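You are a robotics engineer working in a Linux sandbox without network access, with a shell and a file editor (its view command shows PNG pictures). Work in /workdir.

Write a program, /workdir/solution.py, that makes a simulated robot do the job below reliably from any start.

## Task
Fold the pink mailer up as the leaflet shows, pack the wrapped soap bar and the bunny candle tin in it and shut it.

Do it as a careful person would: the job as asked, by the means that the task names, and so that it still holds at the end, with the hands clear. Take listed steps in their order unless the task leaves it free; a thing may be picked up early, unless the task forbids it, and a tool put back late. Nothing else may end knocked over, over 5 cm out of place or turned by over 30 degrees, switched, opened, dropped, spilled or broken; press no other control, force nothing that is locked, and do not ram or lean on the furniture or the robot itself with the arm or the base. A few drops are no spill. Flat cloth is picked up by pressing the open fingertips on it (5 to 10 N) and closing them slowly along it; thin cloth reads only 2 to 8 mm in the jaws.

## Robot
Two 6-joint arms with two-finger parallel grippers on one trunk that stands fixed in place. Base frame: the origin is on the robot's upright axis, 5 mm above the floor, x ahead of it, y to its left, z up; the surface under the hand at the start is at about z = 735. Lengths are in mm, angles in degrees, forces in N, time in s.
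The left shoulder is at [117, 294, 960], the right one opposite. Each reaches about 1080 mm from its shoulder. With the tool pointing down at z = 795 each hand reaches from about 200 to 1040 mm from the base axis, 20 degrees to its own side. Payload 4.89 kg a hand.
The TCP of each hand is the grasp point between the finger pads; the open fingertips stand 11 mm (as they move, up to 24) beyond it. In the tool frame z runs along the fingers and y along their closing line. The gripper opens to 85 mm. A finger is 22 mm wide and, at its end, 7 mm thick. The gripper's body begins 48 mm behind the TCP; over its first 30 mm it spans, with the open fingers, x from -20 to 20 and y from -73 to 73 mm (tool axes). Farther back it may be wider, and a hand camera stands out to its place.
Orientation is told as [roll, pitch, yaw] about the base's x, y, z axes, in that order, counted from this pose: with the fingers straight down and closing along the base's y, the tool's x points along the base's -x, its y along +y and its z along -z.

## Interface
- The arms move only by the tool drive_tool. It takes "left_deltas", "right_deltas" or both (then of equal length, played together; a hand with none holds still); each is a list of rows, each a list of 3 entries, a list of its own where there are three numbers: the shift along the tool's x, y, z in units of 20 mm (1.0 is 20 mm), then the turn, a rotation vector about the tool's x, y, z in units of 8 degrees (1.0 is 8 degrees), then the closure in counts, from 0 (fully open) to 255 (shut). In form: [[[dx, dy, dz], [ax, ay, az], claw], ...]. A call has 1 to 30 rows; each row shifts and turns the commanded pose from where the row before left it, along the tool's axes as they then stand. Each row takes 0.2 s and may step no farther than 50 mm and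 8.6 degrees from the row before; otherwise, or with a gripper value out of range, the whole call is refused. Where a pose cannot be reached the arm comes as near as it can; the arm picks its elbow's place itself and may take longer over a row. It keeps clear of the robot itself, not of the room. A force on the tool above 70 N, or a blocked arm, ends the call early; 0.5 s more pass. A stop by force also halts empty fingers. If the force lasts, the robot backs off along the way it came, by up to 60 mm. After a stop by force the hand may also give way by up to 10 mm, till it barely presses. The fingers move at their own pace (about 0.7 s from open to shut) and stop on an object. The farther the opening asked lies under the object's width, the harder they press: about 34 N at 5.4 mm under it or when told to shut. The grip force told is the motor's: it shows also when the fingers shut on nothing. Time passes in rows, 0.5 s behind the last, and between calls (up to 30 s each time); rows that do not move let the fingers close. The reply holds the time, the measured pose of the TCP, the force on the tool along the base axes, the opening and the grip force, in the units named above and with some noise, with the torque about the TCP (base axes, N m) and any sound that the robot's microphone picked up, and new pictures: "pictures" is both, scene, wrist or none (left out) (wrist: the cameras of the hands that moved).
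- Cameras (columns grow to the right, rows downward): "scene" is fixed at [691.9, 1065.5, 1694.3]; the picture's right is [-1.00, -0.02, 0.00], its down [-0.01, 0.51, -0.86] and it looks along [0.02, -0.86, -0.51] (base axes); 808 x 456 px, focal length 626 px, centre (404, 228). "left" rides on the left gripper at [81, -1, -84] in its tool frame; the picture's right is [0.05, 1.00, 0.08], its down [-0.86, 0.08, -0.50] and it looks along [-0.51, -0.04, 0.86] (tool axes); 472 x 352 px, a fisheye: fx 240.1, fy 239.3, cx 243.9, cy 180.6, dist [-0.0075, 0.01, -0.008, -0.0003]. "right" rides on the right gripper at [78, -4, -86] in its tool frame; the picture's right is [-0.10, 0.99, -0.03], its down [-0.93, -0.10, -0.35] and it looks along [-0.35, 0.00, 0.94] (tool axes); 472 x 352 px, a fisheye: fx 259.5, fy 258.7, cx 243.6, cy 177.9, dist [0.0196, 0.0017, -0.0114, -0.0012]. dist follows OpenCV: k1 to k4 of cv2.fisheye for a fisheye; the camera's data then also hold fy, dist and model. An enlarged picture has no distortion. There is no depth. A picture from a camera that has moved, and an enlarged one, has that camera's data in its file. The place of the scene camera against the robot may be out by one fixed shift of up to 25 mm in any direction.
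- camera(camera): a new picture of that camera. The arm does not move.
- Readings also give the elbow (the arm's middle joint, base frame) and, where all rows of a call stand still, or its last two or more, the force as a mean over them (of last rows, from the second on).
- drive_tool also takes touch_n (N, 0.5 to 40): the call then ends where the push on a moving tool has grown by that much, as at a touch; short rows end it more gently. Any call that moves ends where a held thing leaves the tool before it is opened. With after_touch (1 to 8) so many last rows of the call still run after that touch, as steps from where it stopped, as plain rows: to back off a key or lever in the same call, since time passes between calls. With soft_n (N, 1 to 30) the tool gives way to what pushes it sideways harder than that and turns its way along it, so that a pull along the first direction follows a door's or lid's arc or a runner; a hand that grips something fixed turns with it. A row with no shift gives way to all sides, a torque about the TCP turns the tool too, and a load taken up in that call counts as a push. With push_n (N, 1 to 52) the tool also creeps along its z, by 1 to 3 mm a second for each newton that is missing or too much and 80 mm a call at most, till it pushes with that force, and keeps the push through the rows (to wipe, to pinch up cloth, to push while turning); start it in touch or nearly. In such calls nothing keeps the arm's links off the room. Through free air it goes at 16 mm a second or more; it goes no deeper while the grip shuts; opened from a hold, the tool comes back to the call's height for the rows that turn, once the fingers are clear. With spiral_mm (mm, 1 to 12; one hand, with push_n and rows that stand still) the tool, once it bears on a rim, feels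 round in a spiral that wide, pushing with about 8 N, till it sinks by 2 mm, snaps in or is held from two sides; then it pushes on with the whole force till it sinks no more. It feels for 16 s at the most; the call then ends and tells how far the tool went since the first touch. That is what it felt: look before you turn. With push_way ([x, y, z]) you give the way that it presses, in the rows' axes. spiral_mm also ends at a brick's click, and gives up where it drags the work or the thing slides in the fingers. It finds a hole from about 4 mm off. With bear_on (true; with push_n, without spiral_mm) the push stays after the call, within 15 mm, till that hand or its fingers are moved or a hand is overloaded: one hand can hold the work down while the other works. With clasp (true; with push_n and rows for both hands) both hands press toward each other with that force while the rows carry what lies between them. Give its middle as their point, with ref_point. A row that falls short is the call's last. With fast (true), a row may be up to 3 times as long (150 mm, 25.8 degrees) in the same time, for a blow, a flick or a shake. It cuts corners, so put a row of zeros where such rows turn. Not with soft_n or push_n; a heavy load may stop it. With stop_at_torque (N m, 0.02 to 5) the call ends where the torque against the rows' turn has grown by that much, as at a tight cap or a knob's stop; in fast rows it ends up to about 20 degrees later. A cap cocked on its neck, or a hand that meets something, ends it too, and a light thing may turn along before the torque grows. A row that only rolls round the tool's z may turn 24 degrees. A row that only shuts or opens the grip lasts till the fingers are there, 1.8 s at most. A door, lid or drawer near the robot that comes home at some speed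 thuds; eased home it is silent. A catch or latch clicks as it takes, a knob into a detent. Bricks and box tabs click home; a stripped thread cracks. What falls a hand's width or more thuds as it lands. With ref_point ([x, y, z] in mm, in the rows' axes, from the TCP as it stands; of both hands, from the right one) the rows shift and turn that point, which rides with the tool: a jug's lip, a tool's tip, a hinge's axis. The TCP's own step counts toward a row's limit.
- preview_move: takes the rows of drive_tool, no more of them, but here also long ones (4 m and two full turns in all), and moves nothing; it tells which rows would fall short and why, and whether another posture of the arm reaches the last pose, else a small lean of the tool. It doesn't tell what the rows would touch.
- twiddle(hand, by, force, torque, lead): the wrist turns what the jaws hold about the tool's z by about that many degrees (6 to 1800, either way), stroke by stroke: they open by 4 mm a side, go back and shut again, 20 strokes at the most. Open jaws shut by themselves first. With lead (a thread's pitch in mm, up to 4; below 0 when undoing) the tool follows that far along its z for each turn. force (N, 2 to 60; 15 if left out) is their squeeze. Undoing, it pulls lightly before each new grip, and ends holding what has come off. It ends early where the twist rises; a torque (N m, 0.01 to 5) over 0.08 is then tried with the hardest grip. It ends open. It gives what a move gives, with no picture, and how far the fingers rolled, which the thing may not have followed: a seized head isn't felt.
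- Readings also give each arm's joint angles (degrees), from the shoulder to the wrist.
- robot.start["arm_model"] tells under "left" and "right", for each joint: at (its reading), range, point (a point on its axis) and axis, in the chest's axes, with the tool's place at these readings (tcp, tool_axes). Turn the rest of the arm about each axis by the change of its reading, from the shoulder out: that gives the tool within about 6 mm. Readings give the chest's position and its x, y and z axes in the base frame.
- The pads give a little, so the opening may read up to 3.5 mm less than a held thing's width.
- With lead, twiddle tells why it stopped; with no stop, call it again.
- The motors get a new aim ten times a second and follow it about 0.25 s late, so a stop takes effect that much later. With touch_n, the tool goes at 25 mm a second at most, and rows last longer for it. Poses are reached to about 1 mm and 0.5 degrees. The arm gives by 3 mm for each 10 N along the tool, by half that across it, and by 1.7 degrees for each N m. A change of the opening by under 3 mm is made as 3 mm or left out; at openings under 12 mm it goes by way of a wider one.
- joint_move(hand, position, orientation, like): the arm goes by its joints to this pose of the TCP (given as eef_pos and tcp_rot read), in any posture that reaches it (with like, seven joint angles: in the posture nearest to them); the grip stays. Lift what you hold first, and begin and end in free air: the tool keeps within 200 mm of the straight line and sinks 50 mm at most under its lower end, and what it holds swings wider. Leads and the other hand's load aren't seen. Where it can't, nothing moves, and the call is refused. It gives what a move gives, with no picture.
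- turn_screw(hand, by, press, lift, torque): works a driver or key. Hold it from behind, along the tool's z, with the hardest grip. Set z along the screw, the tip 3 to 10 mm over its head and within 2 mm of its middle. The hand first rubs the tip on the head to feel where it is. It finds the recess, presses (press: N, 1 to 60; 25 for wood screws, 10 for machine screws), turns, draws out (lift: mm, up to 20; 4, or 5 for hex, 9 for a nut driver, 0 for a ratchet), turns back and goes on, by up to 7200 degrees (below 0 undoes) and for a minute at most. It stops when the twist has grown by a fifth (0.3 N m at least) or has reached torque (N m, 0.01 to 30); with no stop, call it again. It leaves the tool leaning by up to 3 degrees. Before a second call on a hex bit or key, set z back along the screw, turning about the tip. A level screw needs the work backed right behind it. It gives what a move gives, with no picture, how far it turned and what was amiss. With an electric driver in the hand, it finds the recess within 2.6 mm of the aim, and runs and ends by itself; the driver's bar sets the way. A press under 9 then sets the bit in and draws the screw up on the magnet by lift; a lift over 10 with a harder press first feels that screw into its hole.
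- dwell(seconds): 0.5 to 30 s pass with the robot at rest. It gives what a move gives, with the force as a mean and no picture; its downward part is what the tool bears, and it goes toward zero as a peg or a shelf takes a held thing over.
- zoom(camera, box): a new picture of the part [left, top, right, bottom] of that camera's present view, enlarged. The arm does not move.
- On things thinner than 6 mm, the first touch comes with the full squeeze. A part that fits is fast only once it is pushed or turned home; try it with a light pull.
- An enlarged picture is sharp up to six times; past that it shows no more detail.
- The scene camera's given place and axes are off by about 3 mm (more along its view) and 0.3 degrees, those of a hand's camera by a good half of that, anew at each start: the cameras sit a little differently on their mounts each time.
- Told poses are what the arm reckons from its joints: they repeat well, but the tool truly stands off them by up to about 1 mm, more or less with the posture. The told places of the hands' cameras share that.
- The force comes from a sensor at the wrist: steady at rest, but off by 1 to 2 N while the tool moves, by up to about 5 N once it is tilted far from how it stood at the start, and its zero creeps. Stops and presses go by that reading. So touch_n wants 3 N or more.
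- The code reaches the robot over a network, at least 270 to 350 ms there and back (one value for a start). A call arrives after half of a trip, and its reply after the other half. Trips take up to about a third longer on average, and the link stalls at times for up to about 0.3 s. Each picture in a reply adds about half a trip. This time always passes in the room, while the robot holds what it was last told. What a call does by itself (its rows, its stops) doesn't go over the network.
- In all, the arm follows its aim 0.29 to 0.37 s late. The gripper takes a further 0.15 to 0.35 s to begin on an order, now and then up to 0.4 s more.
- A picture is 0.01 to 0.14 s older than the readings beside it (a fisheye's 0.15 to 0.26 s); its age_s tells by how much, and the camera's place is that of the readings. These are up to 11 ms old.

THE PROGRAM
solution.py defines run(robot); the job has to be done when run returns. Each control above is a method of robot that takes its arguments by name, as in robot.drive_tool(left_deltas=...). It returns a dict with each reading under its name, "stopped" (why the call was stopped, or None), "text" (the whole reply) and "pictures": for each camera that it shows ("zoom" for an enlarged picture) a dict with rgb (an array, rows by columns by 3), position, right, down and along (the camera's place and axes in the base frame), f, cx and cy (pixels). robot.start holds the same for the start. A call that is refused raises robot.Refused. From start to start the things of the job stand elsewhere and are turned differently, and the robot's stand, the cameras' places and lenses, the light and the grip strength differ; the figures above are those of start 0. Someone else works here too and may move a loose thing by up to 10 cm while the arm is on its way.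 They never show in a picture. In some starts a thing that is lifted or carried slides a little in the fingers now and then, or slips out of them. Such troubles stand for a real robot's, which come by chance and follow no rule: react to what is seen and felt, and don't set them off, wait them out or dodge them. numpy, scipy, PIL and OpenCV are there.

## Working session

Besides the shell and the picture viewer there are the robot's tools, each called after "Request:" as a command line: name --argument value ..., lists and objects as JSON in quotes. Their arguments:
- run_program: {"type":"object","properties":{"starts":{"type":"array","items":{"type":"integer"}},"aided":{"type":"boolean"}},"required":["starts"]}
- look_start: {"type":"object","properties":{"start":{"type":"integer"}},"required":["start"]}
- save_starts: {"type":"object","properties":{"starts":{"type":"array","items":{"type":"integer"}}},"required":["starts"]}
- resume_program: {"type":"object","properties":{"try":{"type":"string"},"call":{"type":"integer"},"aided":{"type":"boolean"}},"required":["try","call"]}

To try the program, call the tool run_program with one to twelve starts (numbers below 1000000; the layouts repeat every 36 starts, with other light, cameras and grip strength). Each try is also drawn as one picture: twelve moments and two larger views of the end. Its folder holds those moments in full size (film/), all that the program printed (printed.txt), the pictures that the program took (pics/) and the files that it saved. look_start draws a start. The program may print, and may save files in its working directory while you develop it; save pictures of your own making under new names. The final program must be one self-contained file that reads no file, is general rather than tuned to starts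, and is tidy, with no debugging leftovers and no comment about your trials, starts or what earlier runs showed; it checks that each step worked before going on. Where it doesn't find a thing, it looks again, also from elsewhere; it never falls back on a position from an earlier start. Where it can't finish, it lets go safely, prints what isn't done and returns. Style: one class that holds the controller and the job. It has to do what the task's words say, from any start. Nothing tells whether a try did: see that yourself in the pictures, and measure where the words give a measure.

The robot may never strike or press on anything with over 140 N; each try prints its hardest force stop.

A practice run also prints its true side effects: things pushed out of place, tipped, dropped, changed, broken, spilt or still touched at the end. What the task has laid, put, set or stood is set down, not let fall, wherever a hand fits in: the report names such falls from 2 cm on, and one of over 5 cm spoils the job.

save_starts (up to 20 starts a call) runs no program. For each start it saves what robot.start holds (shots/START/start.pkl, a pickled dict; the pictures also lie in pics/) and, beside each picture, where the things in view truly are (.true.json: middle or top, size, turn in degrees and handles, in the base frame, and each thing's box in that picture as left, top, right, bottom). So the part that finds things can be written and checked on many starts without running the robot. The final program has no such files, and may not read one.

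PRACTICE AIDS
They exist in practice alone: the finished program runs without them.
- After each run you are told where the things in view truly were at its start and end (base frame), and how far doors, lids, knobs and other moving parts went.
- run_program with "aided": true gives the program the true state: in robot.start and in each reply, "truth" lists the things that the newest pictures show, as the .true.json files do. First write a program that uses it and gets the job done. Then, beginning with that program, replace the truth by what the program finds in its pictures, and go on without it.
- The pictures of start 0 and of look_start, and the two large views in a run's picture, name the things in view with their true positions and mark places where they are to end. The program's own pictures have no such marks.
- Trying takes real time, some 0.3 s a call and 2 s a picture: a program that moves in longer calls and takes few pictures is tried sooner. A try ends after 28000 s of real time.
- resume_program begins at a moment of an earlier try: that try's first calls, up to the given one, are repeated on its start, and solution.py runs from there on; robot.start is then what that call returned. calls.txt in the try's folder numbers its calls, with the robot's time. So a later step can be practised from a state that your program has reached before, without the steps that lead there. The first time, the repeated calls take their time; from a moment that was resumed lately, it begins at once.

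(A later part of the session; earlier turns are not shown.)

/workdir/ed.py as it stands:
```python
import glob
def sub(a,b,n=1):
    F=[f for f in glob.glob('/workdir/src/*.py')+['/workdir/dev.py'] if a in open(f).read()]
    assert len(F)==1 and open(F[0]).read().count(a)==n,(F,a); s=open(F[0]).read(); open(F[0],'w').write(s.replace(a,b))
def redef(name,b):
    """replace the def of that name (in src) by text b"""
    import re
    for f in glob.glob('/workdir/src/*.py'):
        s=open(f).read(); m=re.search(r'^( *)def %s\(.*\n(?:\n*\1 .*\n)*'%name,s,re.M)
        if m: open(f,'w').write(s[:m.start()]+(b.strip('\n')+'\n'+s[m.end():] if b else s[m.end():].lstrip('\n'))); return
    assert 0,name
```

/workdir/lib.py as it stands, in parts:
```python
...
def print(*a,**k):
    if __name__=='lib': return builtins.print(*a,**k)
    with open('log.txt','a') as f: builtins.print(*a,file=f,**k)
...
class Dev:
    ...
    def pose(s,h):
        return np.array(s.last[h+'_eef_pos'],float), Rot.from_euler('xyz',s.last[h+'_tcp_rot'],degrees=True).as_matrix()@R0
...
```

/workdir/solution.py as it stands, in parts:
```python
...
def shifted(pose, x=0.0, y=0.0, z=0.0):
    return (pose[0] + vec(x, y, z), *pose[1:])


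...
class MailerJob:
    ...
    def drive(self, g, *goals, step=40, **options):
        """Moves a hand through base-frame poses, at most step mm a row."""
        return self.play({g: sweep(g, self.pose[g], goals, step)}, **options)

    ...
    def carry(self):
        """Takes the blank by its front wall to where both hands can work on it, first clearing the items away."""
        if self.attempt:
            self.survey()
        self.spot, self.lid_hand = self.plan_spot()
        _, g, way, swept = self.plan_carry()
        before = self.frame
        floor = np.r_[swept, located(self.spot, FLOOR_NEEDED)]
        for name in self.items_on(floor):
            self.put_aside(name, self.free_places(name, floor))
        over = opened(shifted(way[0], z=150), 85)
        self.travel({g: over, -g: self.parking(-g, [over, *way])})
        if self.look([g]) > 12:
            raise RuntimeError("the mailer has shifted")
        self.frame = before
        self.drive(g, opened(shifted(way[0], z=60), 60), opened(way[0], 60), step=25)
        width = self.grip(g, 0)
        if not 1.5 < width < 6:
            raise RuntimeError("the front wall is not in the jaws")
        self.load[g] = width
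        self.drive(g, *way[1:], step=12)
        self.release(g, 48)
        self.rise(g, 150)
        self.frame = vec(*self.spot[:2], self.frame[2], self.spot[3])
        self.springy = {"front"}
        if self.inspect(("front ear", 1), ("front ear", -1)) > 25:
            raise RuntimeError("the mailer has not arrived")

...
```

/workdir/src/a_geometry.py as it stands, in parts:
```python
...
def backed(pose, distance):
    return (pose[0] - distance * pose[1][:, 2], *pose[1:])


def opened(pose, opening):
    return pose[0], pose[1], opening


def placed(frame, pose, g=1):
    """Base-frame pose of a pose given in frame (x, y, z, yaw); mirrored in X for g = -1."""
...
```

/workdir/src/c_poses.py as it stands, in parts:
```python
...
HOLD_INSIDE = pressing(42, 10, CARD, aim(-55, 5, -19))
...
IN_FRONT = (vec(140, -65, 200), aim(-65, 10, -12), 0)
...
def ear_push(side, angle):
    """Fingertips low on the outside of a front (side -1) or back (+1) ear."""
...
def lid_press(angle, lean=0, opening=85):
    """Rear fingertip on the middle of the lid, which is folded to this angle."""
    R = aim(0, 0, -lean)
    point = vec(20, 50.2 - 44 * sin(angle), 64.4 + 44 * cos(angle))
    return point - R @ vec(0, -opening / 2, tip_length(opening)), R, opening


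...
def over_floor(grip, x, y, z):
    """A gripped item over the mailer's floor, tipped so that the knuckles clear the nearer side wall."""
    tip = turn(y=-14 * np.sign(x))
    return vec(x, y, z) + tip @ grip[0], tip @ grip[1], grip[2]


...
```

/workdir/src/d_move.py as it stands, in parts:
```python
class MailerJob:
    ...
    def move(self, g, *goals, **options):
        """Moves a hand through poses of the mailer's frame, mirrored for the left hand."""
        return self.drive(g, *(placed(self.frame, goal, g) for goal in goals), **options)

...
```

```bash
cd /workdir && python3 - <<'E'
from ed import *
sub('''        self.drive(g, *way[1:], step=12)
''','''        self.drive(g, *way[1:-1], shifted(way[-1], z=12), step=12)
        self.drive(g, way[-1], step=3, touch_n=10)
''')
E
./mk final; awk 'length>120{print FILENAME": "FNR": "$0}' solution.py; python3 -m pyflakes solution.py; python3 - <<'E'
import ast,re,collections
s=open('/workdir/solution.py').read(); t=ast.parse(s)
names=[n.name for n in ast.walk(t) if isinstance(n,ast.FunctionDef)]+[x.id for n in t.body if isinstance(n,ast.Assign) for x in ast.walk(n.targets[0]) if isinstance(x,ast.Name)]
c=collections.Counter(re.findall(r'\w+',s)); print([n for n in names if c[n]<2])
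E
cat S L
```

```text
solution.py: 459: WAY_INSIDE = [IN_FRONT, shifted(HOLD_INSIDE, 15, -60, 95), shifted(HOLD_INSIDE, 5, -28, 50), shifted(HOLD_INSIDE, 0, -6, 20)]
solution.py: 574:                       *(shifted(ear_push(side, angle), y=4 * side - 4) for side in (-1, 1) for angle in (-30, 30, 60, 160)),
solution.py: 580: FLOOR_NEEDED = np.array([(x, y, 0) for half, near, far in ((260, -55, 55), (165, -95, 115), (140, 115, 210), (110, 210, 275),
solution.py: 1447:         way = [placed(self.frame, pose) for pose in (shifted(grip, 215 * side, -10, 36), shifted(grip, 150 * side, -35, 90),
solution.py: 1454:         self.drive(g, *(opened(pose, self.pose[g][2]) for pose in (backed(self.pose[g], 22), shifted(way[3], z=-12), way[2])),
solution.py: 1519:         self.move(g, *(lid_press(66 + 3 * k, 15 * (1 - k) ** 1.5, 50 + 35 * k) for k in np.linspace(0.1, 1, 10)), rest=2)
['run', '__init__']
#!/bin/bash
# S run : one summary per start
for d in /workdir/runs/$1_start*; do echo "## ${d##*/} $(grep -m1 '  spot' $d/log.txt | sed 's/  */ /g')"; grep -E '^FAIL|^END|Error' $d/log.txt | sed 's/RuntimeError//; s/  */ /g' | cut -c1-200; done
#!/bin/bash
# L start [from-step [grep]] : log of the newest run of that start, without uneventful lines
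d=$(ls -d /workdir/runs/*_start$1 | tail -1); echo "## $d"; sed -n "/^== ${2:-}/,\$p" $d/log.txt | grep -vE '^#[0-9]+ [a-z_]+:[0-9]+ ([rl] e\[[-0-3 ]*\] F\[ ?(-?[0-5] *){3}\] o[0-9]+ )+ *$' | grep -E "${3:-.}" | sed 's/  */ /g; s/\[ /[/g' | cut -c1-230
python3.13: No module named pyflakes
```

```bash
cd /workdir && python3 - <<'E'
from ed import *
sub('''WAY_INSIDE = [IN_FRONT, shifted(HOLD_INSIDE, 15, -60, 95), shifted(HOLD_INSIDE, 5, -28, 50), shifted(HOLD_INSIDE, 0, -6, 20)]''',
'''WAY_INSIDE = [IN_FRONT, *(shifted(HOLD_INSIDE, *by) for by in ((15, -60, 95), (5, -28, 50), (0, -6, 20)))]''')
sub('''                      *(shifted(ear_push(side, angle), y=4 * side - 4) for side in (-1, 1) for angle in (-30, 30, 60, 160)),''',
'''                      *(shifted(ear_push(side, a), y=4 * side - 4) for side in (-1, 1) for a in (-30, 30, 60, 160)),''')
sub('''FLOOR_NEEDED = np.array([(x, y, 0) for half, near, far in ((260, -55, 55), (165, -95, 115), (140, 115, 210), (110, 210, 275),
                                                           (20, 275, 305))
''','''FLOOR_STRIPS = [(260, -55, 55), (165, -95, 115), (140, 115, 210), (110, 210, 275), (20, 275, 305)]
FLOOR_NEEDED = np.array([(x, y, 0) for half, near, far in FLOOR_STRIPS
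''')
sub('''        way = [placed(self.frame, pose) for pose in (shifted(grip, 215 * side, -10, 36), shifted(grip, 150 * side, -35, 90),
                                                     over_floor(grip, x, -40, 90), over_floor(grip, x, 2, 79))]
''','''        way = [shifted(grip, 215 * side, -10, 36), shifted(grip, 150 * side, -35, 90),
               over_floor(grip, x, -40, 90), over_floor(grip, x, 2, 79)]
        way = [placed(self.frame, pose) for pose in way]
''')
sub('''        self.drive(g, *(opened(pose, self.pose[g][2]) for pose in (backed(self.pose[g], 22), shifted(way[3], z=-12), way[2])),
                   step=15)
''','''        way_out = backed(self.pose[g], 22), shifted(way[3], z=-12), way[2]
        self.drive(g, *(opened(pose, self.pose[g][2]) for pose in way_out), step=15)
''')
sub('''        self.move(g, *(lid_press(66 + 3 * k, 15 * (1 - k) ** 1.5, 50 + 35 * k) for k in np.linspace(0.1, 1, 10)), rest=2)
''','''        handover = [lid_press(66 + 3 * k, 15 * (1 - k) ** 1.5, 50 + 35 * k) for k in np.linspace(0.1, 1, 10)]
        self.move(g, *handover, rest=2)
''')
E
RETRY=2 ./mk; awk 'length>120' src/*.py
```

```text
(no output)
```

Request:
run_program --starts '[253,291,293,294,295,297,299,300,301,302]' --aided true

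```text
start 253: the program ran to its end; ended at 890 s after 324 calls; force stops 0; side effects: none; picture: runs/057_start253/film.png
truly, at the start (base frame, mm): pink mailer middle [829.0, 301.0, 743.0], turned 153.0 degrees; wrapped soap bar middle [982.0, -15.0, 751.0], turned 142.0 degrees; pink mailer inside top [827.0, 297.0, 744.0], turned 153.0 degrees; bunny candle tin middle [762.0, 530.0, 750.0], turned -171.0 degrees; striped carousel roof middle [591.0, 614.0, 765.0], turned -115.0 degrees; pink mailer right inner wall middle [656.0, 389.0, 743.0], turned to -0.0 degrees (shut 90.0, open 0.0); pink mailer right wall top middle [686.0, 373.0, 743.0], turned to -0.0 degrees (shut 90.0, open 0.0); flowered carousel column middle [460.0, 779.0, 792.0], turned -110.0 degrees; pink mailer right outer wall middle [718.0, 358.0, 743.0], turned to -0.0 degrees (shut 90.0, open 0.0); pink mailer right front ear middle [766.0, 425.0, 743.0], turned to -0.0 degrees (shut 90.0, open 0.0); pink mailer right back ear middle [692.0, 279.0, 743.0], turned to 0.0 degrees (shut 90.0, open 0.0); carousel ceiling plate middle [685.0, 783.0, 752.0], turned -32.0 degrees; pink mailer right lid wing middle [661.0, 202.0, 743.0], turned to 0.0 degrees (shut 90.0, open 0.0)
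truly, at the end (base frame, mm): pink mailer middle [610.0, 181.0, 743.0], turned -72.0 degrees; pink mailer right wall top middle [639.0, 95.0, 806.0], turned to 91.8 degrees (shut 90.0, open 0.0); pink mailer left wall top middle [582.0, 267.0, 805.0], turned to 93.4 degrees (shut 90.0, open 0.0); pink mailer right lid wing middle [637.0, 105.0, 780.0], turned to 94.3 degrees (shut 90.0, open 0.0); pink mailer left lid wing middle [586.0, 258.0, 780.0], turned to 92.7 degrees (shut 90.0, open 0.0); pink mailer right outer wall middle [640.0, 92.0, 774.0], turned to 89.6 degrees (shut 90.0, open 0.0); pink mailer left outer wall middle [581.0, 270.0, 774.0], turned to 89.6 degrees (shut 90.0, open 0.0); pink mailer right inner wall middle [637.0, 99.0, 775.0], turned to 87.6 degrees (shut 90.0, open 0.0); pink mailer left inner wall middle [583.0, 263.0, 775.0], turned to 85.9 degrees (shut 90.0, open 0.0); pink mailer lid middle [610.0, 181.0, 803.0], turned to 91.4 degrees (shut 90.0, open 0.0); pink mailer front wall middle [561.0, 165.0, 774.0], turned to 89.2 degrees (shut 90.0, open 0.0); pink mailer tuck flap middle [564.0, 166.0, 773.0], turned to 88.2 degrees (shut 90.0, open 0.0); pink mailer back wall middle [658.0, 197.0, 774.0], turned to 91.2 degrees (shut 90.0, open 0.0); striped carousel roof middle [591.0, 614.0, 765.0], turned -115.0 degrees
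truly, parts that move: pink mailer right inner wall turns from 90 (shut) to 0 (open) degrees: -0 at the start, -0 to 135.1 on the way, 87.6 at the end; pink mailer right wall top turns from 90 (shut) to 0 (open) degrees: -0 at the start, -0.7 to 94.8 on the way, 91.8 at the end; pink mailer right outer wall turns from 90 (shut) to 0 (open) degrees: -0 at the start, -0.1 to 90.6 on the way, 89.6 at the end; pink mailer right front ear turns from 90 (shut) to 0 (open) degrees: -0 at the start, -48.7 to 167.1 on the way, 89.5 at the end; pink mailer right back ear turns from 90 (shut) to 0 (open) degrees: 0 at the start, -45.4 to 157.6 on the way, 89.5 at the end; pink mailer right lid wing turns from 90 (shut) to 0 (open) degrees: 0 at the start, 0 to 163.6 on the way, 94.3 at the end; pink mailer back wall turns from 90 (shut) to 0 (open) degrees: -0 at the start, -0 to 152.5 on the way, 91.2 at the end; pink mailer lid turns from 90 (shut) to 0 (open) degrees: -0 at the start, -9.7 to 91.4 on the way, 91.4 at the end
Could not pack the tin: the tin is not in the jaws.
The mailer is packed and shut.

start 291: the program ran to its end; ended at 815 s after 295 calls; force stops 0; side effects: none; picture: runs/057_start291/film.png
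truly, at the start (base frame, mm): pink mailer middle [719.0, -62.0, 740.0], turned -94.0 degrees; wrapped soap bar middle [952.0, -210.0, 749.0], turned 88.0 degrees; pink mailer inside top [723.0, -63.0, 741.0], turned -94.0 degrees; bunny candle tin middle [868.0, 325.0, 747.0], turned -80.0 degrees; flowered carousel column middle [536.0, 605.0, 794.0], turned -77.0 degrees; pink mailer right inner wall middle [704.0, -256.0, 740.0], turned to -0.0 degrees (shut 90.0, open 0.0); pink mailer right wall top middle [707.0, -222.0, 740.0], turned to -0.0 degrees (shut 90.0, open 0.0); pink mailer right outer wall middle [709.0, -187.0, 740.0], turned to -0.0 degrees (shut 90.0, open 0.0); pink mailer right front ear middle [629.0, -168.0, 740.0], turned to -0.0 degrees (shut 90.0, open 0.0); pink mailer right back ear middle [791.0, -181.0, 740.0], turned to 0.0 degrees (shut 90.0, open 0.0); pink mailer right lid wing middle [875.0, -180.0, 740.0], turned to 0.0 degrees (shut 90.0, open 0.0); pink mailer front wall middle [636.0, -56.0, 740.0], turned to 0.0 degrees (shut 90.0, open 0.0); striped carousel roof middle [600.0, 434.0, 762.0], turned -126.0 degrees; brown carousel bunny middle [469.0, 867.0, 761.0], turned -85.0 degrees; round carousel base middle [618.0, 776.0, 847.0], turned -91.0 degrees; brown carousel bunny middle [543.0, 866.0, 761.0], turned -67.0 degrees
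truly, at the end (base frame, mm): pink mailer right wall top middle [469.0, -97.0, 803.0], turned to 92.2 degrees (shut 90.0, open 0.0); pink mailer left wall top middle [469.0, 83.0, 803.0], turned to 92.8 degrees (shut 90.0, open 0.0); pink mailer right lid wing middle [470.0, -88.0, 777.0], turned to 92.4 degrees (shut 90.0, open 0.0); pink mailer left lid wing middle [470.0, 74.0, 778.0], turned to 92.8 degrees (shut 90.0, open 0.0); pink mailer right outer wall middle [469.0, -100.0, 772.0], turned to 89.6 degrees (shut 90.0, open 0.0); pink mailer left outer wall middle [469.0, 87.0, 772.0], turned to 89.6 degrees (shut 90.0, open 0.0); pink mailer right inner wall middle [469.0, -93.0, 772.0], turned to 87.1 degrees (shut 90.0, open 0.0); pink mailer left inner wall middle [469.0, 80.0, 772.0], turned to 86.5 degrees (shut 90.0, open 0.0); pink mailer lid middle [469.0, -7.0, 801.0], turned to 91.4 degrees (shut 90.0, open 0.0); pink mailer front wall middle [417.0, -7.0, 771.0], turned to 89.2 degrees (shut 90.0, open 0.0); pink mailer back wall middle [520.0, -7.0, 771.0], turned to 91.2 degrees (shut 90.0, open 0.0); striped carousel roof middle [600.0, 434.0, 762.0], turned -126.0 degrees
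truly, parts that move: pink mailer right inner wall turns from 90 (shut) to 0 (open) degrees: -0 at the start, -0 to 131.2 on the way, 87.1 at the end; pink mailer right wall top turns from 90 (shut) to 0 (open) degrees: -0 at the start, -0.8 to 94.9 on the way, 92.2 at the end; pink mailer right outer wall turns from 90 (shut) to 0 (open) degrees: -0 at the start, -0 to 90.5 on the way, 89.6 at the end; pink mailer right front ear turns from 90 (shut) to 0 (open) degrees: -0 at the start, -34.9 to 160.2 on the way, 89.4 at the end; pink mailer right back ear turns from 90 (shut) to 0 (open) degrees: 0 at the start, -37.7 to 156.3 on the way, 89.5 at the end; pink mailer right lid wing turns from 90 (shut) to 0 (open) degrees: 0 at the start, 0 to 162.3 on the way, 92.4 at the end; pink mailer front wall turns from 90 (shut) to 0 (open) degrees: 0 at the start, 0 to 150.4 on the way, 89.2 at the end; pink mailer back wall turns from 90 (shut) to 0 (open) degrees: -0 at the start, -0 to 150.9 on the way, 91.2 at the end
Could not move the mailer to a free spot: the soap is not in the jaws.
The mailer is packed and shut.

start 293: the program ran to its end; ended at 760 s after 280 calls; force stops 0; side effects: none; picture: runs/057_start293/film.png
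truly, at the start (base frame, mm): pink mailer middle [613.0, -254.0, 746.0], turned -18.0 degrees; wrapped soap bar middle [658.0, 157.0, 756.0], turned 62.0 degrees; pink mailer inside top [614.0, -250.0, 748.0], turned -18.0 degrees; bunny candle tin middle [596.0, -501.0, 753.0], turned -140.0 degrees; pink mailer left lid wing middle [564.0, -65.0, 746.0], turned to 0.0 degrees (shut 90.0, open 0.0); pink mailer tuck flap middle [688.0, -24.0, 746.0], turned to -0.0 degrees (shut 90.0, open 0.0); pink mailer lid middle [664.0, -98.0, 746.0], turned to -0.0 degrees (shut 90.0, open 0.0); pink mailer left back ear middle [531.0, -142.0, 746.0], turned to 0.0 degrees (shut 90.0, open 0.0); pink mailer back wall middle [639.0, -175.0, 746.0], turned to -0.0 degrees (shut 90.0, open 0.0); pink mailer left front ear middle [480.0, -297.0, 746.0], turned to -0.0 degrees (shut 90.0, open 0.0); pink mailer front wall middle [587.0, -333.0, 746.0], turned to 0.0 degrees (shut 90.0, open 0.0); pink mailer right lid wing middle [764.0, -131.0, 746.0], turned to 0.0 degrees (shut 90.0, open 0.0); striped carousel roof middle [634.0, 297.0, 768.0], turned -76.0 degrees; pink mailer left outer wall middle [494.0, -215.0, 746.0], turned to -0.0 degrees (shut 90.0, open 0.0); pink mailer right front ear middle [694.0, -367.0, 746.0], turned to -0.0 degrees (shut 90.0, open 0.0); pink mailer left wall top middle [461.0, -204.0, 746.0], turned to -0.0 degrees (shut 90.0, open 0.0)
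truly, at the end (base frame, mm): pink mailer right wall top middle [505.0, -215.0, 809.0], turned to 93.3 degrees (shut 90.0, open 0.0); pink mailer left wall top middle [508.0, -34.0, 809.0], turned to 93.7 degrees (shut 90.0, open 0.0); pink mailer right lid wing middle [506.0, -204.0, 784.0], turned to 95.6 degrees (shut 90.0, open 0.0); pink mailer left lid wing middle [509.0, -43.0, 784.0], turned to 92.2 degrees (shut 90.0, open 0.0); pink mailer right outer wall middle [505.0, -218.0, 778.0], turned to 89.6 degrees (shut 90.0, open 0.0); pink mailer right inner wall middle [505.0, -211.0, 778.0], turned to 86.0 degrees (shut 90.0, open 0.0); pink mailer left outer wall middle [508.0, -31.0, 778.0], turned to 89.6 degrees (shut 90.0, open 0.0); pink mailer left inner wall middle [508.0, -38.0, 778.0], turned to 85.7 degrees (shut 90.0, open 0.0); pink mailer lid middle [507.0, -124.0, 807.0], turned to 91.4 degrees (shut 90.0, open 0.0); pink mailer front wall middle [454.0, -124.0, 778.0], turned to 89.2 degrees (shut 90.0, open 0.0); pink mailer back wall middle [557.0, -125.0, 778.0], turned to 91.2 degrees (shut 90.0, open 0.0); striped carousel roof middle [634.0, 297.0, 768.0], turned -76.0 degrees
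truly, parts that move: pink mailer left lid wing turns from 90 (shut) to 0 (open) degrees: 0 at the start, -0.6 to 162 on the way, 92.2 at the end; pink mailer tuck flap turns from 90 (shut) to 0 (open) degrees: -0 at the start, -0 to 119.2 on the way, 88.2 at the end; pink mailer lid turns from 90 (shut) to 0 (open) degrees: -0 at the start, -2.9 to 91.4 on the way, 91.4 at the end; pink mailer left back ear turns from 90 (shut) to 0 (open) degrees: 0 at the start, -32.2 to 159.9 on the way, 89.5 at the end; pink mailer back wall turns from 90 (shut) to 0 (open) degrees: -0 at the start, -0 to 149.6 on the way, 91.2 at the end; pink mailer left front ear turns from 90 (shut) to 0 (open) degrees: -0 at the start, -43.7 to 157.3 on the way, 89.4 at the end; pink mailer front wall turns from 90 (shut) to 0 (open) degrees: 0 at the start, 0 to 152.9 on the way, 89.2 at the end; pink mailer right lid wing turns from 90 (shut) to 0 (open) degrees: 0 at the start, 0 to 165.9 on the way, 95.6 at the end
The mailer is packed and shut.

start 294: the program ran to its end; ended at 757 s after 276 calls; force stops 0; side effects: none; picture: runs/057_start294/film.png
truly, at the start (base frame, mm): pink mailer middle [611.0, -351.0, 736.0], turned -37.0 degrees; wrapped soap bar middle [779.0, 8.0, 745.0], turned 62.0 degrees; pink mailer inside top [613.0, -347.0, 737.0], turned -37.0 degrees; bunny candle tin middle [527.0, -532.0, 744.0], turned -59.0 degrees; pink mailer left front ear middle [472.0, -348.0, 736.0], turned to -0.0 degrees (shut 90.0, open 0.0); pink mailer front wall middle [561.0, -417.0, 736.0], turned to 0.0 degrees (shut 90.0, open 0.0); pink mailer left wall top middle [484.0, -254.0, 736.0], turned to -0.0 degrees (shut 90.0, open 0.0);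 pink mailer left outer wall middle [511.0, -275.0, 736.0], turned to -0.0 degrees (shut 90.0, open 0.0); pink mailer left inner wall middle [456.0, -234.0, 736.0], turned to -0.0 degrees (shut 90.0, open 0.0); pink mailer left lid wing middle [626.0, -156.0, 736.0], turned to 0.0 degrees (shut 90.0, open 0.0); pink mailer left back ear middle [570.0, -218.0, 736.0], turned to 0.0 degrees (shut 90.0, open 0.0); pink mailer right front ear middle [652.0, -483.0, 736.0], turned to -0.0 degrees (shut 90.0, open 0.0); pink mailer tuck flap middle [757.0, -157.0, 736.0], turned to -0.0 degrees (shut 90.0, open 0.0); pink mailer lid middle [710.0, -219.0, 736.0], turned to -0.0 degrees (shut 90.0, open 0.0); pink mailer back wall middle [661.0, -284.0, 736.0], turned to -0.0 degrees (shut 90.0, open 0.0); striped carousel roof middle [679.0, 293.0, 760.0], turned -154.0 degrees
truly, at the end (base frame, mm): pink mailer middle [472.0, -97.0, 736.0], turned -104.0 degrees; pink mailer right wall top middle [451.0, -185.0, 799.0], turned to 92.1 degrees (shut 90.0, open 0.0); pink mailer left wall top middle [493.0, -9.0, 799.0], turned to 92.9 degrees (shut 90.0, open 0.0); pink mailer right lid wing middle [455.0, -176.0, 773.0], turned to 93.3 degrees (shut 90.0, open 0.0); pink mailer left lid wing middle [492.0, -19.0, 773.0], turned to 92.9 degrees (shut 90.0, open 0.0); pink mailer right outer wall middle [450.0, -188.0, 767.0], turned to 89.6 degrees (shut 90.0, open 0.0); pink mailer right inner wall middle [452.0, -181.0, 768.0], turned to 87.3 degrees (shut 90.0, open 0.0); pink mailer left outer wall middle [494.0, -6.0, 767.0], turned to 89.6 degrees (shut 90.0, open 0.0); pink mailer left inner wall middle [492.0, -13.0, 768.0], turned to 86.4 degrees (shut 90.0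, open 0.0); pink mailer lid middle [472.0, -97.0, 796.0], turned to 91.4 degrees (shut 90.0, open 0.0); pink mailer front wall middle [422.0, -85.0, 767.0], turned to 89.2 degrees (shut 90.0, open 0.0); pink mailer tuck flap middle [425.0, -86.0, 766.0], turned to 88.2 degrees (shut 90.0, open 0.0); pink mailer back wall middle [522.0, -109.0, 767.0], turned to 91.2 degrees (shut 90.0, open 0.0); striped carousel roof middle [679.0, 293.0, 760.0], turned -154.0 degrees; flowered carousel column middle [584.0, 392.0, 793.0], turned -54.0 degrees
truly, parts that move: pink mailer left front ear turns from 90 (shut) to 0 (open) degrees: -0 at the start, -44.5 to 159.9 on the way, 89.4 at the end; pink mailer front wall turns from 90 (shut) to 0 (open) degrees: 0 at the start, 0 to 152.8 on the way, 89.2 at the end; pink mailer left wall top turns from 90 (shut) to 0 (open) degrees: -0 at the start, -0.8 to 94.1 on the way, 92.9 at the end; pink mailer left outer wall turns from 90 (shut) to 0 (open) degrees: -0 at the start, -0 to 90.4 on the way, 89.6 at the end; pink mailer left inner wall turns from 90 (shut) to 0 (open) degrees: -0 at the start, -0 to 131.2 on the way, 86.4 at the end; pink mailer left lid wing turns from 90 (shut) to 0 (open) degrees: 0 at the start, 0 to 163.2 on the way, 92.9 at the end; pink mailer left back ear turns from 90 (shut) to 0 (open) degrees: 0 at the start, -43.8 to 155.8 on the way, 89.5 at the end; pink mailer right front ear turns from 90 (shut) to 0 (open) degrees: -0 at the start, -44.5 to 162.5 on the way, 89.4 at the end
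The mailer is packed and shut.

start 295: the program ran to its end; ended at 765 s after 292 calls; force stops 0; side effects: none; picture: runs/057_start295/film.png
truly, at the start (base frame, mm): pink mailer middle [807.0, -132.0, 735.0], turned -179.0 degrees; wrapped soap bar middle [817.0, -552.0, 744.0], turned 111.0 degrees; pink mailer inside top [807.0, -136.0, 737.0], turned -179.0 degrees; bunny candle tin middle [796.0, 68.0, 742.0], turned 131.0 degrees; pink mailer right front ear middle [694.0, -52.0, 735.0], turned to -0.0 degrees (shut 90.0, open 0.0); pink mailer right lid wing middle [705.0, -297.0, 735.0], turned to 0.0 degrees (shut 90.0, open 0.0); pink mailer right inner wall middle [614.0, -134.0, 735.0], turned to -0.0 degrees (shut 90.0, open 0.0); pink mailer right wall top middle [648.0, -134.0, 735.0], turned to -0.0 degrees (shut 90.0, open 0.0); pink mailer right back ear middle [696.0, -215.0, 735.0], turned to 0.0 degrees (shut 90.0, open 0.0); pink mailer right outer wall middle [682.0, -133.0, 735.0], turned to -0.0 degrees (shut 90.0, open 0.0); striped carousel roof middle [756.0, 221.0, 759.0], turned -120.0 degrees; flowered carousel column middle [714.0, 340.0, 786.0], turned -86.0 degrees; pink mailer front wall middle [806.0, -49.0, 735.0], turned to 0.0 degrees (shut 90.0, open 0.0); pink mailer tuck flap middle [811.0, -374.0, 735.0], turned to -0.0 degrees (shut 90.0, open 0.0); pink mailer lid middle [810.0, -296.0, 735.0], turned to -0.0 degrees (shut 90.0, open 0.0); pink mailer back wall middle [809.0, -215.0, 735.0], turned to -0.0 degrees (shut 90.0, open 0.0)
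truly, at the end (base frame, mm): pink mailer left wall top middle [555.0, -81.0, 798.0], turned to 92.8 degrees (shut 90.0, open 0.0); pink mailer right wall top middle [538.0, -261.0, 798.0], turned to 92.6 degrees (shut 90.0, open 0.0); pink mailer left lid wing middle [556.0, -91.0, 773.0], turned to 93.5 degrees (shut 90.0, open 0.0); pink mailer right lid wing middle [541.0, -251.0, 773.0], turned to 92.7 degrees (shut 90.0, open 0.0); pink mailer left outer wall middle [555.0, -78.0, 767.0], turned to 89.6 degrees (shut 90.0, open 0.0); pink mailer right outer wall middle [538.0, -264.0, 767.0], turned to 89.6 degrees (shut 90.0, open 0.0); pink mailer left inner wall middle [555.0, -85.0, 768.0], turned to 86.6 degrees (shut 90.0, open 0.0); pink mailer right inner wall middle [539.0, -257.0, 768.0], turned to 86.8 degrees (shut 90.0, open 0.0); pink mailer lid middle [547.0, -171.0, 796.0], turned to 91.4 degrees (shut 90.0, open 0.0); pink mailer front wall middle [495.0, -166.0, 767.0], turned to 89.2 degrees (shut 90.0, open 0.0); pink mailer back wall middle [597.0, -175.0, 767.0], turned to 91.2 degrees (shut 90.0, open 0.0); striped carousel roof middle [756.0, 221.0, 759.0], turned -120.0 degrees
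truly, parts that move: pink mailer right front ear turns from 90 (shut) to 0 (open) degrees: -0 at the start, -49.2 to 159.4 on the way, 89.4 at the end; pink mailer right lid wing turns from 90 (shut) to 0 (open) degrees: 0 at the start, 0 to 163 on the way, 92.7 at the end; pink mailer right inner wall turns from 90 (shut) to 0 (open) degrees: -0 at the start, -0 to 129.9 on the way, 86.8 at the end; pink mailer right wall top turns from 90 (shut) to 0 (open) degrees: -0 at the start, -0.7 to 94.9 on the way, 92.6 at the end; pink mailer right back ear turns from 90 (shut) to 0 (open) degrees: 0 at the start, -41.2 to 157.1 on the way, 89.5 at the end; pink mailer right outer wall turns from 90 (shut) to 0 (open) degrees: -0 at the start, -0.1 to 90.5 on the way, 89.6 at the end; pink mailer front wall turns from 90 (shut) to 0 (open) degrees: 0 at the start, 0 to 153.9 on the way, 89.2 at the end; pink mailer tuck flap turns from 90 (shut) to 0 (open) degrees: -0 at the start, -0 to 116.2 on the way, 88.1 at the end
The mailer is packed and shut.

start 297: the program ran to its end; ended at 829 s after 318 calls; force stops 0; side effects: none; picture: runs/057_start297/film.png
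truly, at the start (base frame, mm): pink mailer middle [738.0, -14.0, 741.0], turned -67.0 degrees; wrapped soap bar middle [981.0, -129.0, 750.0], turned 159.0 degrees; pink mailer inside top [742.0, -12.0, 743.0], turned -67.0 degrees; bunny candle tin middle [646.0, 287.0, 749.0], turned -103.0 degrees; striped carousel roof middle [631.0, 469.0, 763.0], turned -71.0 degrees; pink mailer left inner wall middle [663.0, 165.0, 741.0], turned to -0.0 degrees (shut 90.0, open 0.0); pink mailer left wall top middle [676.0, 134.0, 741.0], turned to -0.0 degrees (shut 90.0, open 0.0); pink mailer right front ear middle [707.0, -149.0, 741.0], turned to -0.0 degrees (shut 90.0, open 0.0); pink mailer left back ear middle [770.0, 122.0, 741.0], turned to 0.0 degrees (shut 90.0, open 0.0); pink mailer left outer wall middle [690.0, 102.0, 741.0], turned to -0.0 degrees (shut 90.0, open 0.0); pink mailer left lid wing middle [849.0, 147.0, 741.0], turned to 0.0 degrees (shut 90.0, open 0.0); pink mailer right inner wall middle [813.0, -192.0, 741.0], turned to -0.0 degrees (shut 90.0, open 0.0); pink mailer right wall top middle [800.0, -161.0, 741.0], turned to -0.0 degrees (shut 90.0, open 0.0); flowered carousel column middle [543.0, 578.0, 791.0], turned -125.0 degrees; pink mailer left front ear middle [619.0, 58.0, 741.0], turned to -0.0 degrees (shut 90.0, open 0.0); pink mailer right outer wall middle [787.0, -129.0, 741.0], turned to -0.0 degrees (shut 90.0, open 0.0)
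truly, at the end (base frame, mm): pink mailer middle [523.0, 67.0, 741.0], turned -84.0 degrees; pink mailer left wall top middle [513.0, 157.0, 804.0], turned to 93.1 degrees (shut 90.0, open 0.0); pink mailer right wall top middle [533.0, -23.0, 804.0], turned to 91.2 degrees (shut 90.0, open 0.0); pink mailer left lid wing middle [516.0, 147.0, 779.0], turned to 93.2 degrees (shut 90.0, open 0.0); pink mailer right lid wing middle [534.0, -13.0, 779.0], turned to 94.0 degrees (shut 90.0, open 0.0); pink mailer left outer wall middle [513.0, 160.0, 773.0], turned to 89.6 degrees (shut 90.0, open 0.0); pink mailer left inner wall middle [514.0, 153.0, 773.0], turned to 86.3 degrees (shut 90.0, open 0.0); pink mailer right outer wall middle [534.0, -26.0, 773.0], turned to 89.6 degrees (shut 90.0, open 0.0); pink mailer right inner wall middle [533.0, -19.0, 774.0], turned to 88.1 degrees (shut 90.0, open 0.0); pink mailer lid middle [524.0, 67.0, 802.0], turned to 91.4 degrees (shut 90.0, open 0.0); pink mailer front wall middle [472.0, 61.0, 773.0], turned to 89.2 degrees (shut 90.0, open 0.0); pink mailer back wall middle [574.0, 72.0, 773.0], turned to 91.2 degrees (shut 90.0, open 0.0); striped carousel roof middle [631.0, 469.0, 763.0], turned -71.0 degrees; flowered carousel column middle [543.0, 578.0, 791.0], turned -125.0 degrees
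truly, parts that move: pink mailer left inner wall turns from 90 (shut) to 0 (open) degrees: -0 at the start, -0 to 137.8 on the way, 86.3 at the end; pink mailer left wall top turns from 90 (shut) to 0 (open) degrees: -0 at the start, -0.8 to 94.4 on the way, 93.1 at the end; pink mailer right front ear turns from 90 (shut) to 0 (open) degrees: -0 at the start, -49.7 to 162.1 on the way, 89.4 at the end; pink mailer left back ear turns from 90 (shut) to 0 (open) degrees: 0 at the start, -52.4 to 156 on the way, 89.5 at the end; pink mailer left outer wall turns from 90 (shut) to 0 (open) degrees: -0 at the start, -0.1 to 90.5 on the way, 89.6 at the end; pink mailer left lid wing turns from 90 (shut) to 0 (open) degrees: 0 at the start, -0.6 to 162.2 on the way, 93.2 at the end; pink mailer right inner wall turns from 90 (shut) to 0 (open) degrees: -0 at the start, -0 to 132.9 on the way, 88.1 at the end; pink mailer right wall top turns from 90 (shut) to 0 (open) degrees: -0 at the start, -0.8 to 94 on the way, 91.2 at the end
Could not shut the lid: the fold lid stands at 82 degrees.
The mailer is packed and shut.

start 299: the program ran to its end; ended at 789 s after 288 calls; force stops 0; side effects: none; picture: runs/057_start299/film.png
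truly, at the start (base frame, mm): pink mailer middle [705.0, -100.0, 738.0], turned 100.0 degrees; wrapped soap bar middle [952.0, -275.0, 747.0], turned 2.0 degrees; pink mailer inside top [701.0, -100.0, 740.0], turned 100.0 degrees; bunny candle tin middle [913.0, -36.0, 746.0], turned 113.0 degrees; pink mailer right inner wall middle [671.0, 91.0, 738.0], turned to -0.0 degrees (shut 90.0, open 0.0); pink mailer right wall top middle [677.0, 58.0, 738.0], turned to -0.0 degrees (shut 90.0, open 0.0); pink mailer right outer wall middle [683.0, 23.0, 738.0], turned to -0.0 degrees (shut 90.0, open 0.0); pink mailer right back ear middle [605.0, -3.0, 738.0], turned to 0.0 degrees (shut 90.0, open 0.0); pink mailer right lid wing middle [525.0, -25.0, 738.0], turned to 0.0 degrees (shut 90.0, open 0.0); pink mailer right front ear middle [766.0, 25.0, 738.0], turned to -0.0 degrees (shut 90.0, open 0.0); pink mailer left inner wall middle [739.0, -290.0, 738.0], turned to -0.0 degrees (shut 90.0, open 0.0); pink mailer left wall top middle [733.0, -257.0, 738.0], turned to -0.0 degrees (shut 90.0, open 0.0); pink mailer left back ear middle [645.0, -225.0, 738.0], turned to 0.0 degrees (shut 90.0, open 0.0); pink mailer left outer wall middle [727.0, -223.0, 738.0], turned to -0.0 degrees (shut 90.0, open 0.0); pink mailer left lid wing middle [562.0, -232.0, 738.0], turned to 0.0 degrees (shut 90.0, open 0.0); striped carousel roof middle [664.0, 407.0, 762.0], turned -63.0 degrees
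truly, at the end (base frame, mm): pink mailer left wall top middle [534.0, 62.0, 801.0], turned to 93.1 degrees (shut 90.0, open 0.0); pink mailer right wall top middle [563.0, -116.0, 801.0], turned to 92.4 degrees (shut 90.0, open 0.0); pink mailer left lid wing middle [537.0, 52.0, 776.0], turned to 95.0 degrees (shut 90.0, open 0.0); pink mailer right lid wing middle [563.0, -107.0, 776.0], turned to 92.4 degrees (shut 90.0, open 0.0); pink mailer left outer wall middle [533.0, 65.0, 770.0], turned to 89.6 degrees (shut 90.0, open 0.0); pink mailer right outer wall middle [564.0, -119.0, 770.0], turned to 89.6 degrees (shut 90.0, open 0.0); pink mailer left inner wall middle [534.0, 58.0, 770.0], turned to 86.2 degrees (shut 90.0, open 0.0); pink mailer right inner wall middle [563.0, -112.0, 770.0], turned to 86.9 degrees (shut 90.0, open 0.0); pink mailer lid middle [549.0, -27.0, 799.0], turned to 91.4 degrees (shut 90.0, open 0.0); pink mailer front wall middle [497.0, -35.0, 769.0], turned to 89.3 degrees (shut 90.0, open 0.0); pink mailer back wall middle [599.0, -18.0, 770.0], turned to 91.0 degrees (shut 90.0, open 0.0); striped carousel roof middle [664.0, 407.0, 762.0], turned -63.0 degrees
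truly, parts that move: pink mailer right inner wall turns from 90 (shut) to 0 (open) degrees: -0 at the start, -0 to 129.6 on the way, 86.9 at the end; pink mailer right wall top turns from 90 (shut) to 0 (open) degrees: -0 at the start, -0.8 to 94 on the way, 92.4 at the end; pink mailer right outer wall turns from 90 (shut) to 0 (open) degrees: -0 at the start, -0.1 to 90.4 on the way, 89.6 at the end; pink mailer right back ear turns from 90 (shut) to 0 (open) degrees: 0 at the start, -17.3 to 154 on the way, 89.4 at the end; pink mailer right lid wing turns from 90 (shut) to 0 (open) degrees: 0 at the start, 0 to 162.6 on the way, 92.4 at the end; pink mailer right front ear turns from 90 (shut) to 0 (open) degrees: -0 at the start, -15.7 to 164.6 on the way, 89.4 at the end; pink mailer left inner wall turns from 90 (shut) to 0 (open) degrees: -0 at the start, -0 to 131 on the way, 86.2 at the end; pink mailer left wall top turns from 90 (shut) to 0 (open) degrees: -0 at the start, -0.7 to 94.9 on the way, 93.1 at the end
The mailer is packed and shut.

start 300: the program ran to its end; ended at 809 s after 282 calls; force stops 0; side effects: gift mailer right side is still touched; gift mailer right roll is still touched; gift mailer right inner is still touched; gift mailer left side is still touched; picture: runs/057_start300/film.png
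truly, at the start (base frame, mm): pink mailer middle [721.0, -72.0, 750.0], turned -155.0 degrees; wrapped soap bar middle [572.0, 195.0, 758.0], turned 110.0 degrees; pink mailer inside top [722.0, -75.0, 751.0], turned -155.0 degrees; bunny candle tin middle [955.0, -301.0, 757.0], turned 164.0 degrees; pink mailer right lid wing middle [693.0, -265.0, 750.0], turned to 0.0 degrees (shut 90.0, open 0.0); pink mailer right back ear middle [652.0, -192.0, 750.0], turned to 0.0 degrees (shut 90.0, open 0.0); pink mailer lid middle [789.0, -221.0, 750.0], turned to -0.0 degrees (shut 90.0, open 0.0); pink mailer right outer wall middle [607.0, -123.0, 750.0], turned to -0.0 degrees (shut 90.0, open 0.0); pink mailer right wall top middle [575.0, -138.0, 750.0], turned to -0.0 degrees (shut 90.0, open 0.0); pink mailer back wall middle [755.0, -147.0, 750.0], turned to -0.0 degrees (shut 90.0, open 0.0); pink mailer right inner wall middle [544.0, -152.0, 750.0], turned to -0.0 degrees (shut 90.0, open 0.0); pink mailer tuck flap middle [821.0, -292.0, 750.0], turned to -0.0 degrees (shut 90.0, open 0.0); pink mailer right front ear middle [584.0, -44.0, 750.0], turned to -0.0 degrees (shut 90.0, open 0.0); pink mailer left lid wing middle [884.0, -177.0, 750.0], turned to 0.0 degrees (shut 90.0, open 0.0); pink mailer left back ear middle [857.0, -99.0, 750.0], turned to 0.0 degrees (shut 90.0, open 0.0); flowered carousel column middle [566.0, 502.0, 801.0], turned -112.0 degrees
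truly, at the end (base frame, mm): pink mailer middle [533.0, 7.0, 750.0], turned -103.0 degrees; wrapped soap bar middle [758.0, 269.0, 758.0], turned 108.0 degrees; pink mailer inside top [537.0, 6.0, 752.0], turned -103.0 degrees; bunny candle tin middle [955.0, -301.0, 757.0], turned 164.0 degrees; pink mailer right outer wall middle [512.0, -84.0, 782.0], turned to 89.6 degrees (shut 90.0, open 0.0); pink mailer right inner wall middle [513.0, -78.0, 782.0], turned to 88.0 degrees (shut 90.0, open 0.0); pink mailer left back ear middle [582.0, 88.0, 781.0], turned to 89.8 degrees (shut 90.0, open 0.0); pink mailer right wall top middle [512.0, -81.0, 813.0], turned to 92.4 degrees (shut 90.0, open 0.0); pink mailer left front ear middle [526.0, 102.0, 780.0], turned to 88.1 degrees (shut 90.0, open 0.0); pink mailer right front ear middle [484.0, -74.0, 780.0], turned to 89.4 degrees (shut 90.0, open 0.0); pink mailer left outer wall middle [562.0, 128.0, 753.0], turned to 6.3 degrees (shut 90.0, open 0.0); pink mailer left inner wall middle [569.0, 159.0, 789.0], turned to 87.4 degrees (shut 90.0, open 0.0); pink mailer right lid wing middle [561.0, -108.0, 863.0], turned to 0.2 degrees (shut 90.0, open 0.0); pink mailer left lid wing middle [610.0, 97.0, 863.0], turned to 0.2 degrees (shut 90.0, open 0.0); pink mailer back wall middle [584.0, -5.0, 782.0], turned to 88.7 degrees (shut 90.0, open 0.0); pink mailer front wall middle [483.0, 19.0, 781.0], turned to 89.8 degrees (shut 90.0, open 0.0)
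truly, parts that move: pink mailer right lid wing turns from 90 (shut) to 0 (open) degrees: 0 at the start, 0 to 0.2 on the way, 0.2 at the end; pink mailer right back ear turns from 90 (shut) to 0 (open) degrees: 0 at the start, -31.1 to 155.9 on the way, 89.4 at the end; pink mailer lid turns from 90 (shut) to 0 (open) degrees: -0 at the start, -0 to 10.2 on the way, 0.1 at the end; pink mailer right outer wall turns from 90 (shut) to 0 (open) degrees: -0 at the start, -0 to 90.5 on the way, 89.6 at the end; pink mailer right wall top turns from 90 (shut) to 0 (open) degrees: -0 at the start, -0.8 to 94.9 on the way, 92.4 at the end; pink mailer back wall turns from 90 (shut) to 0 (open) degrees: -0 at the start, -0 to 149.3 on the way, 88.7 at the end; pink mailer right inner wall turns from 90 (shut) to 0 (open) degrees: -0 at the start, -0 to 129.9 on the way, 88 at the end; pink mailer tuck flap turns from 90 (shut) to 0 (open) degrees: -0 at the start, -0 to 71.7 on the way, 33.9 at the end
Could not roll the left side wall in: the side wall's tab did not click home.
Could not roll the left side wall in: the side wall's tab did not click home.

start 301: the program ran to its end; ended at 746 s after 281 calls; force stops 0; side effects: none; picture: runs/057_start301/film.png
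truly, at the start (base frame, mm): pink mailer middle [628.0, -134.0, 744.0], turned 165.0 degrees; wrapped soap bar middle [855.0, -447.0, 753.0], turned 109.0 degrees; pink mailer inside top [627.0, -138.0, 746.0], turned 165.0 degrees; bunny candle tin middle [868.0, 148.0, 752.0], turned -85.0 degrees; pink mailer tuck flap middle [566.0, -368.0, 744.0], turned to -0.0 degrees (shut 90.0, open 0.0); pink mailer lid middle [586.0, -293.0, 744.0], turned to -0.0 degrees (shut 90.0, open 0.0); pink mailer left lid wing middle [687.0, -320.0, 744.0], turned to 0.0 degrees (shut 90.0, open 0.0); pink mailer right lid wing middle [484.0, -265.0, 744.0], turned to 0.0 degrees (shut 90.0, open 0.0); pink mailer back wall middle [607.0, -214.0, 744.0], turned to -0.0 degrees (shut 90.0, open 0.0); pink mailer right front ear middle [540.0, -26.0, 744.0], turned to -0.0 degrees (shut 90.0, open 0.0); pink mailer left back ear middle [716.0, -241.0, 744.0], turned to 0.0 degrees (shut 90.0, open 0.0); pink mailer right back ear middle [498.0, -183.0, 744.0], turned to 0.0 degrees (shut 90.0, open 0.0); pink mailer front wall middle [649.0, -54.0, 744.0], turned to 0.0 degrees (shut 90.0, open 0.0); pink mailer right outer wall middle [507.0, -101.0, 744.0], turned to -0.0 degrees (shut 90.0, open 0.0); pink mailer right wall top middle [474.0, -92.0, 744.0], turned to -0.0 degrees (shut 90.0, open 0.0); pink mailer right inner wall middle [441.0, -84.0, 744.0], turned to -0.0 degrees (shut 90.0, open 0.0)
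truly, at the end (base frame, mm): pink mailer right wall top middle [509.0, -139.0, 807.0], turned to 92.7 degrees (shut 90.0, open 0.0); pink mailer left wall top middle [529.0, 41.0, 807.0], turned to 93.4 degrees (shut 90.0, open 0.0); pink mailer right lid wing middle [512.0, -128.0, 782.0], turned to 95.4 degrees (shut 90.0, open 0.0); pink mailer left lid wing middle [530.0, 30.0, 782.0], turned to 94.9 degrees (shut 90.0, open 0.0); pink mailer right outer wall middle [509.0, -142.0, 776.0], turned to 89.6 degrees (shut 90.0, open 0.0); pink mailer right inner wall middle [510.0, -135.0, 776.0], turned to 86.6 degrees (shut 90.0, open 0.0); pink mailer left outer wall middle [530.0, 44.0, 776.0], turned to 89.6 degrees (shut 90.0, open 0.0); pink mailer left inner wall middle [529.0, 37.0, 776.0], turned to 85.9 degrees (shut 90.0, open 0.0); pink mailer lid middle [520.0, -49.0, 805.0], turned to 91.4 degrees (shut 90.0, open 0.0); pink mailer front wall middle [468.0, -43.0, 776.0], turned to 89.2 degrees (shut 90.0, open 0.0); pink mailer back wall middle [570.0, -55.0, 776.0], turned to 91.2 degrees (shut 90.0, open 0.0); striped carousel roof middle [757.0, 338.0, 765.0], turned -79.0 degrees
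truly, parts that move: pink mailer tuck flap turns from 90 (shut) to 0 (open) degrees: -0 at the start, -0 to 116.7 on the way, 88.2 at the end; pink mailer lid turns from 90 (shut) to 0 (open) degrees: -0 at the start, -2.6 to 91.5 on the way, 91.4 at the end; pink mailer left lid wing turns from 90 (shut) to 0 (open) degrees: 0 at the start, -0.4 to 165 on the way, 94.9 at the end; pink mailer right lid wing turns from 90 (shut) to 0 (open) degrees: 0 at the start, 0 to 167.6 on the way, 95.4 at the end; pink mailer back wall turns from 90 (shut) to 0 (open) degrees: -0 at the start, -0 to 148 on the way, 91.2 at the end; pink mailer right front ear turns from 90 (shut) to 0 (open) degrees: -0 at the start, -27 to 159.8 on the way, 89.4 at the end; pink mailer left back ear turns from 90 (shut) to 0 (open) degrees: 0 at the start, -25.7 to 158.7 on the way, 89.5 at the end; pink mailer right back ear turns from 90 (shut) to 0 (open) degrees: 0 at the start, -25.7 to 156.6 on the way, 89.5 at the end
The mailer is packed and shut.

start 302: the program ran to its end; ended at 842 s after 314 calls; force stops 0; side effects: none; picture: runs/057_start302/film.png
truly, at the start (base frame, mm): pink mailer middle [798.0, 41.0, 739.0], turned 157.0 degrees; wrapped soap bar middle [725.0, -272.0, 748.0], turned -95.0 degrees; pink mailer inside top [796.0, 37.0, 740.0], turned 157.0 degrees; bunny candle tin middle [786.0, 203.0, 747.0], turned 128.0 degrees; pink mailer right lid wing middle [637.0, -70.0, 739.0], turned to 0.0 degrees (shut 90.0, open 0.0); striped carousel roof middle [630.0, 500.0, 760.0], turned -59.0 degrees; pink mailer tuck flap middle [704.0, -183.0, 739.0], turned to -0.0 degrees (shut 90.0, open 0.0); pink mailer right front ear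 middle [726.0, 159.0, 739.0], turned to -0.0 degrees (shut 90.0, open 0.0); pink mailer right inner wall middle [619.0, 116.0, 739.0], turned to -0.0 degrees (shut 90.0, open 0.0); pink mailer lid middle [734.0, -111.0, 739.0], turned to -0.0 degrees (shut 90.0, open 0.0); pink mailer right wall top middle [651.0, 103.0, 739.0], turned to -0.0 degrees (shut 90.0, open 0.0); pink mailer right back ear middle [663.0, 9.0, 739.0], turned to 0.0 degrees (shut 90.0, open 0.0); pink mailer right outer wall middle [683.0, 89.0, 739.0], turned to -0.0 degrees (shut 90.0, open 0.0); pink mailer back wall middle [766.0, -36.0, 739.0], turned to -0.0 degrees (shut 90.0, open 0.0); pink mailer front wall middle [830.0, 117.0, 739.0], turned to 0.0 degrees (shut 90.0, open 0.0); pink mailer left lid wing middle [831.0, -152.0, 739.0], turned to 0.0 degrees (shut 90.0, open 0.0)
truly, at the end (base frame, mm): pink mailer right wall top middle [520.0, -61.0, 802.0], turned to 91.4 degrees (shut 90.0, open 0.0); pink mailer left wall top middle [470.0, 112.0, 801.0], turned to 94.2 degrees (shut 90.0, open 0.0); pink mailer right lid wing middle [519.0, -52.0, 776.0], turned to 91.8 degrees (shut 90.0, open 0.0); pink mailer left lid wing middle [474.0, 104.0, 776.0], turned to 91.8 degrees (shut 90.0, open 0.0); pink mailer right outer wall middle [521.0, -64.0, 770.0], turned to 89.6 degrees (shut 90.0, open 0.0); pink mailer right inner wall middle [519.0, -58.0, 771.0], turned to 87.9 degrees (shut 90.0, open 0.0); pink mailer left outer wall middle [470.0, 115.0, 770.0], turned to 89.6 degrees (shut 90.0, open 0.0); pink mailer left inner wall middle [471.0, 109.0, 771.0], turned to 85.1 degrees (shut 90.0, open 0.0); pink mailer lid middle [495.0, 26.0, 799.0], turned to 91.4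 degrees (shut 90.0, open 0.0); pink mailer front wall middle [445.0, 11.0, 770.0], turned to 89.2 degrees (shut 90.0, open 0.0); pink mailer back wall middle [544.0, 39.0, 770.0], turned to 91.2 degrees (shut 90.0, open 0.0)
truly, parts that move: pink mailer right lid wing turns from 90 (shut) to 0 (open) degrees: 0 at the start, 0 to 161.7 on the way, 91.8 at the end; pink mailer tuck flap turns from 90 (shut) to 0 (open) degrees: -0 at the start, -0 to 115.3 on the way, 88.1 at the end; pink mailer right front ear turns from 90 (shut) to 0 (open) degrees: -0 at the start, -51.6 to 161.1 on the way, 89.4 at the end; pink mailer right inner wall turns from 90 (shut) to 0 (open) degrees: -0 at the start, -0 to 139.9 on the way, 87.9 at the end; pink mailer lid turns from 90 (shut) to 0 (open) degrees: -0 at the start, -5.1 to 91.5 on the way, 91.4 at the end; pink mailer right wall top turns from 90 (shut) to 0 (open) degrees: -0 at the start, -0.8 to 94.8 on the way, 91.4 at the end; pink mailer right back ear turns from 90 (shut) to 0 (open) degrees: 0 at the start, -51.3 to 155.7 on the way, 89.5 at the end; pink mailer right outer wall turns from 90 (shut) to 0 (open) degrees: -0 at the start, -0.1 to 90.5 on the way, 89.6 at the end
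The mailer is packed and shut.
```

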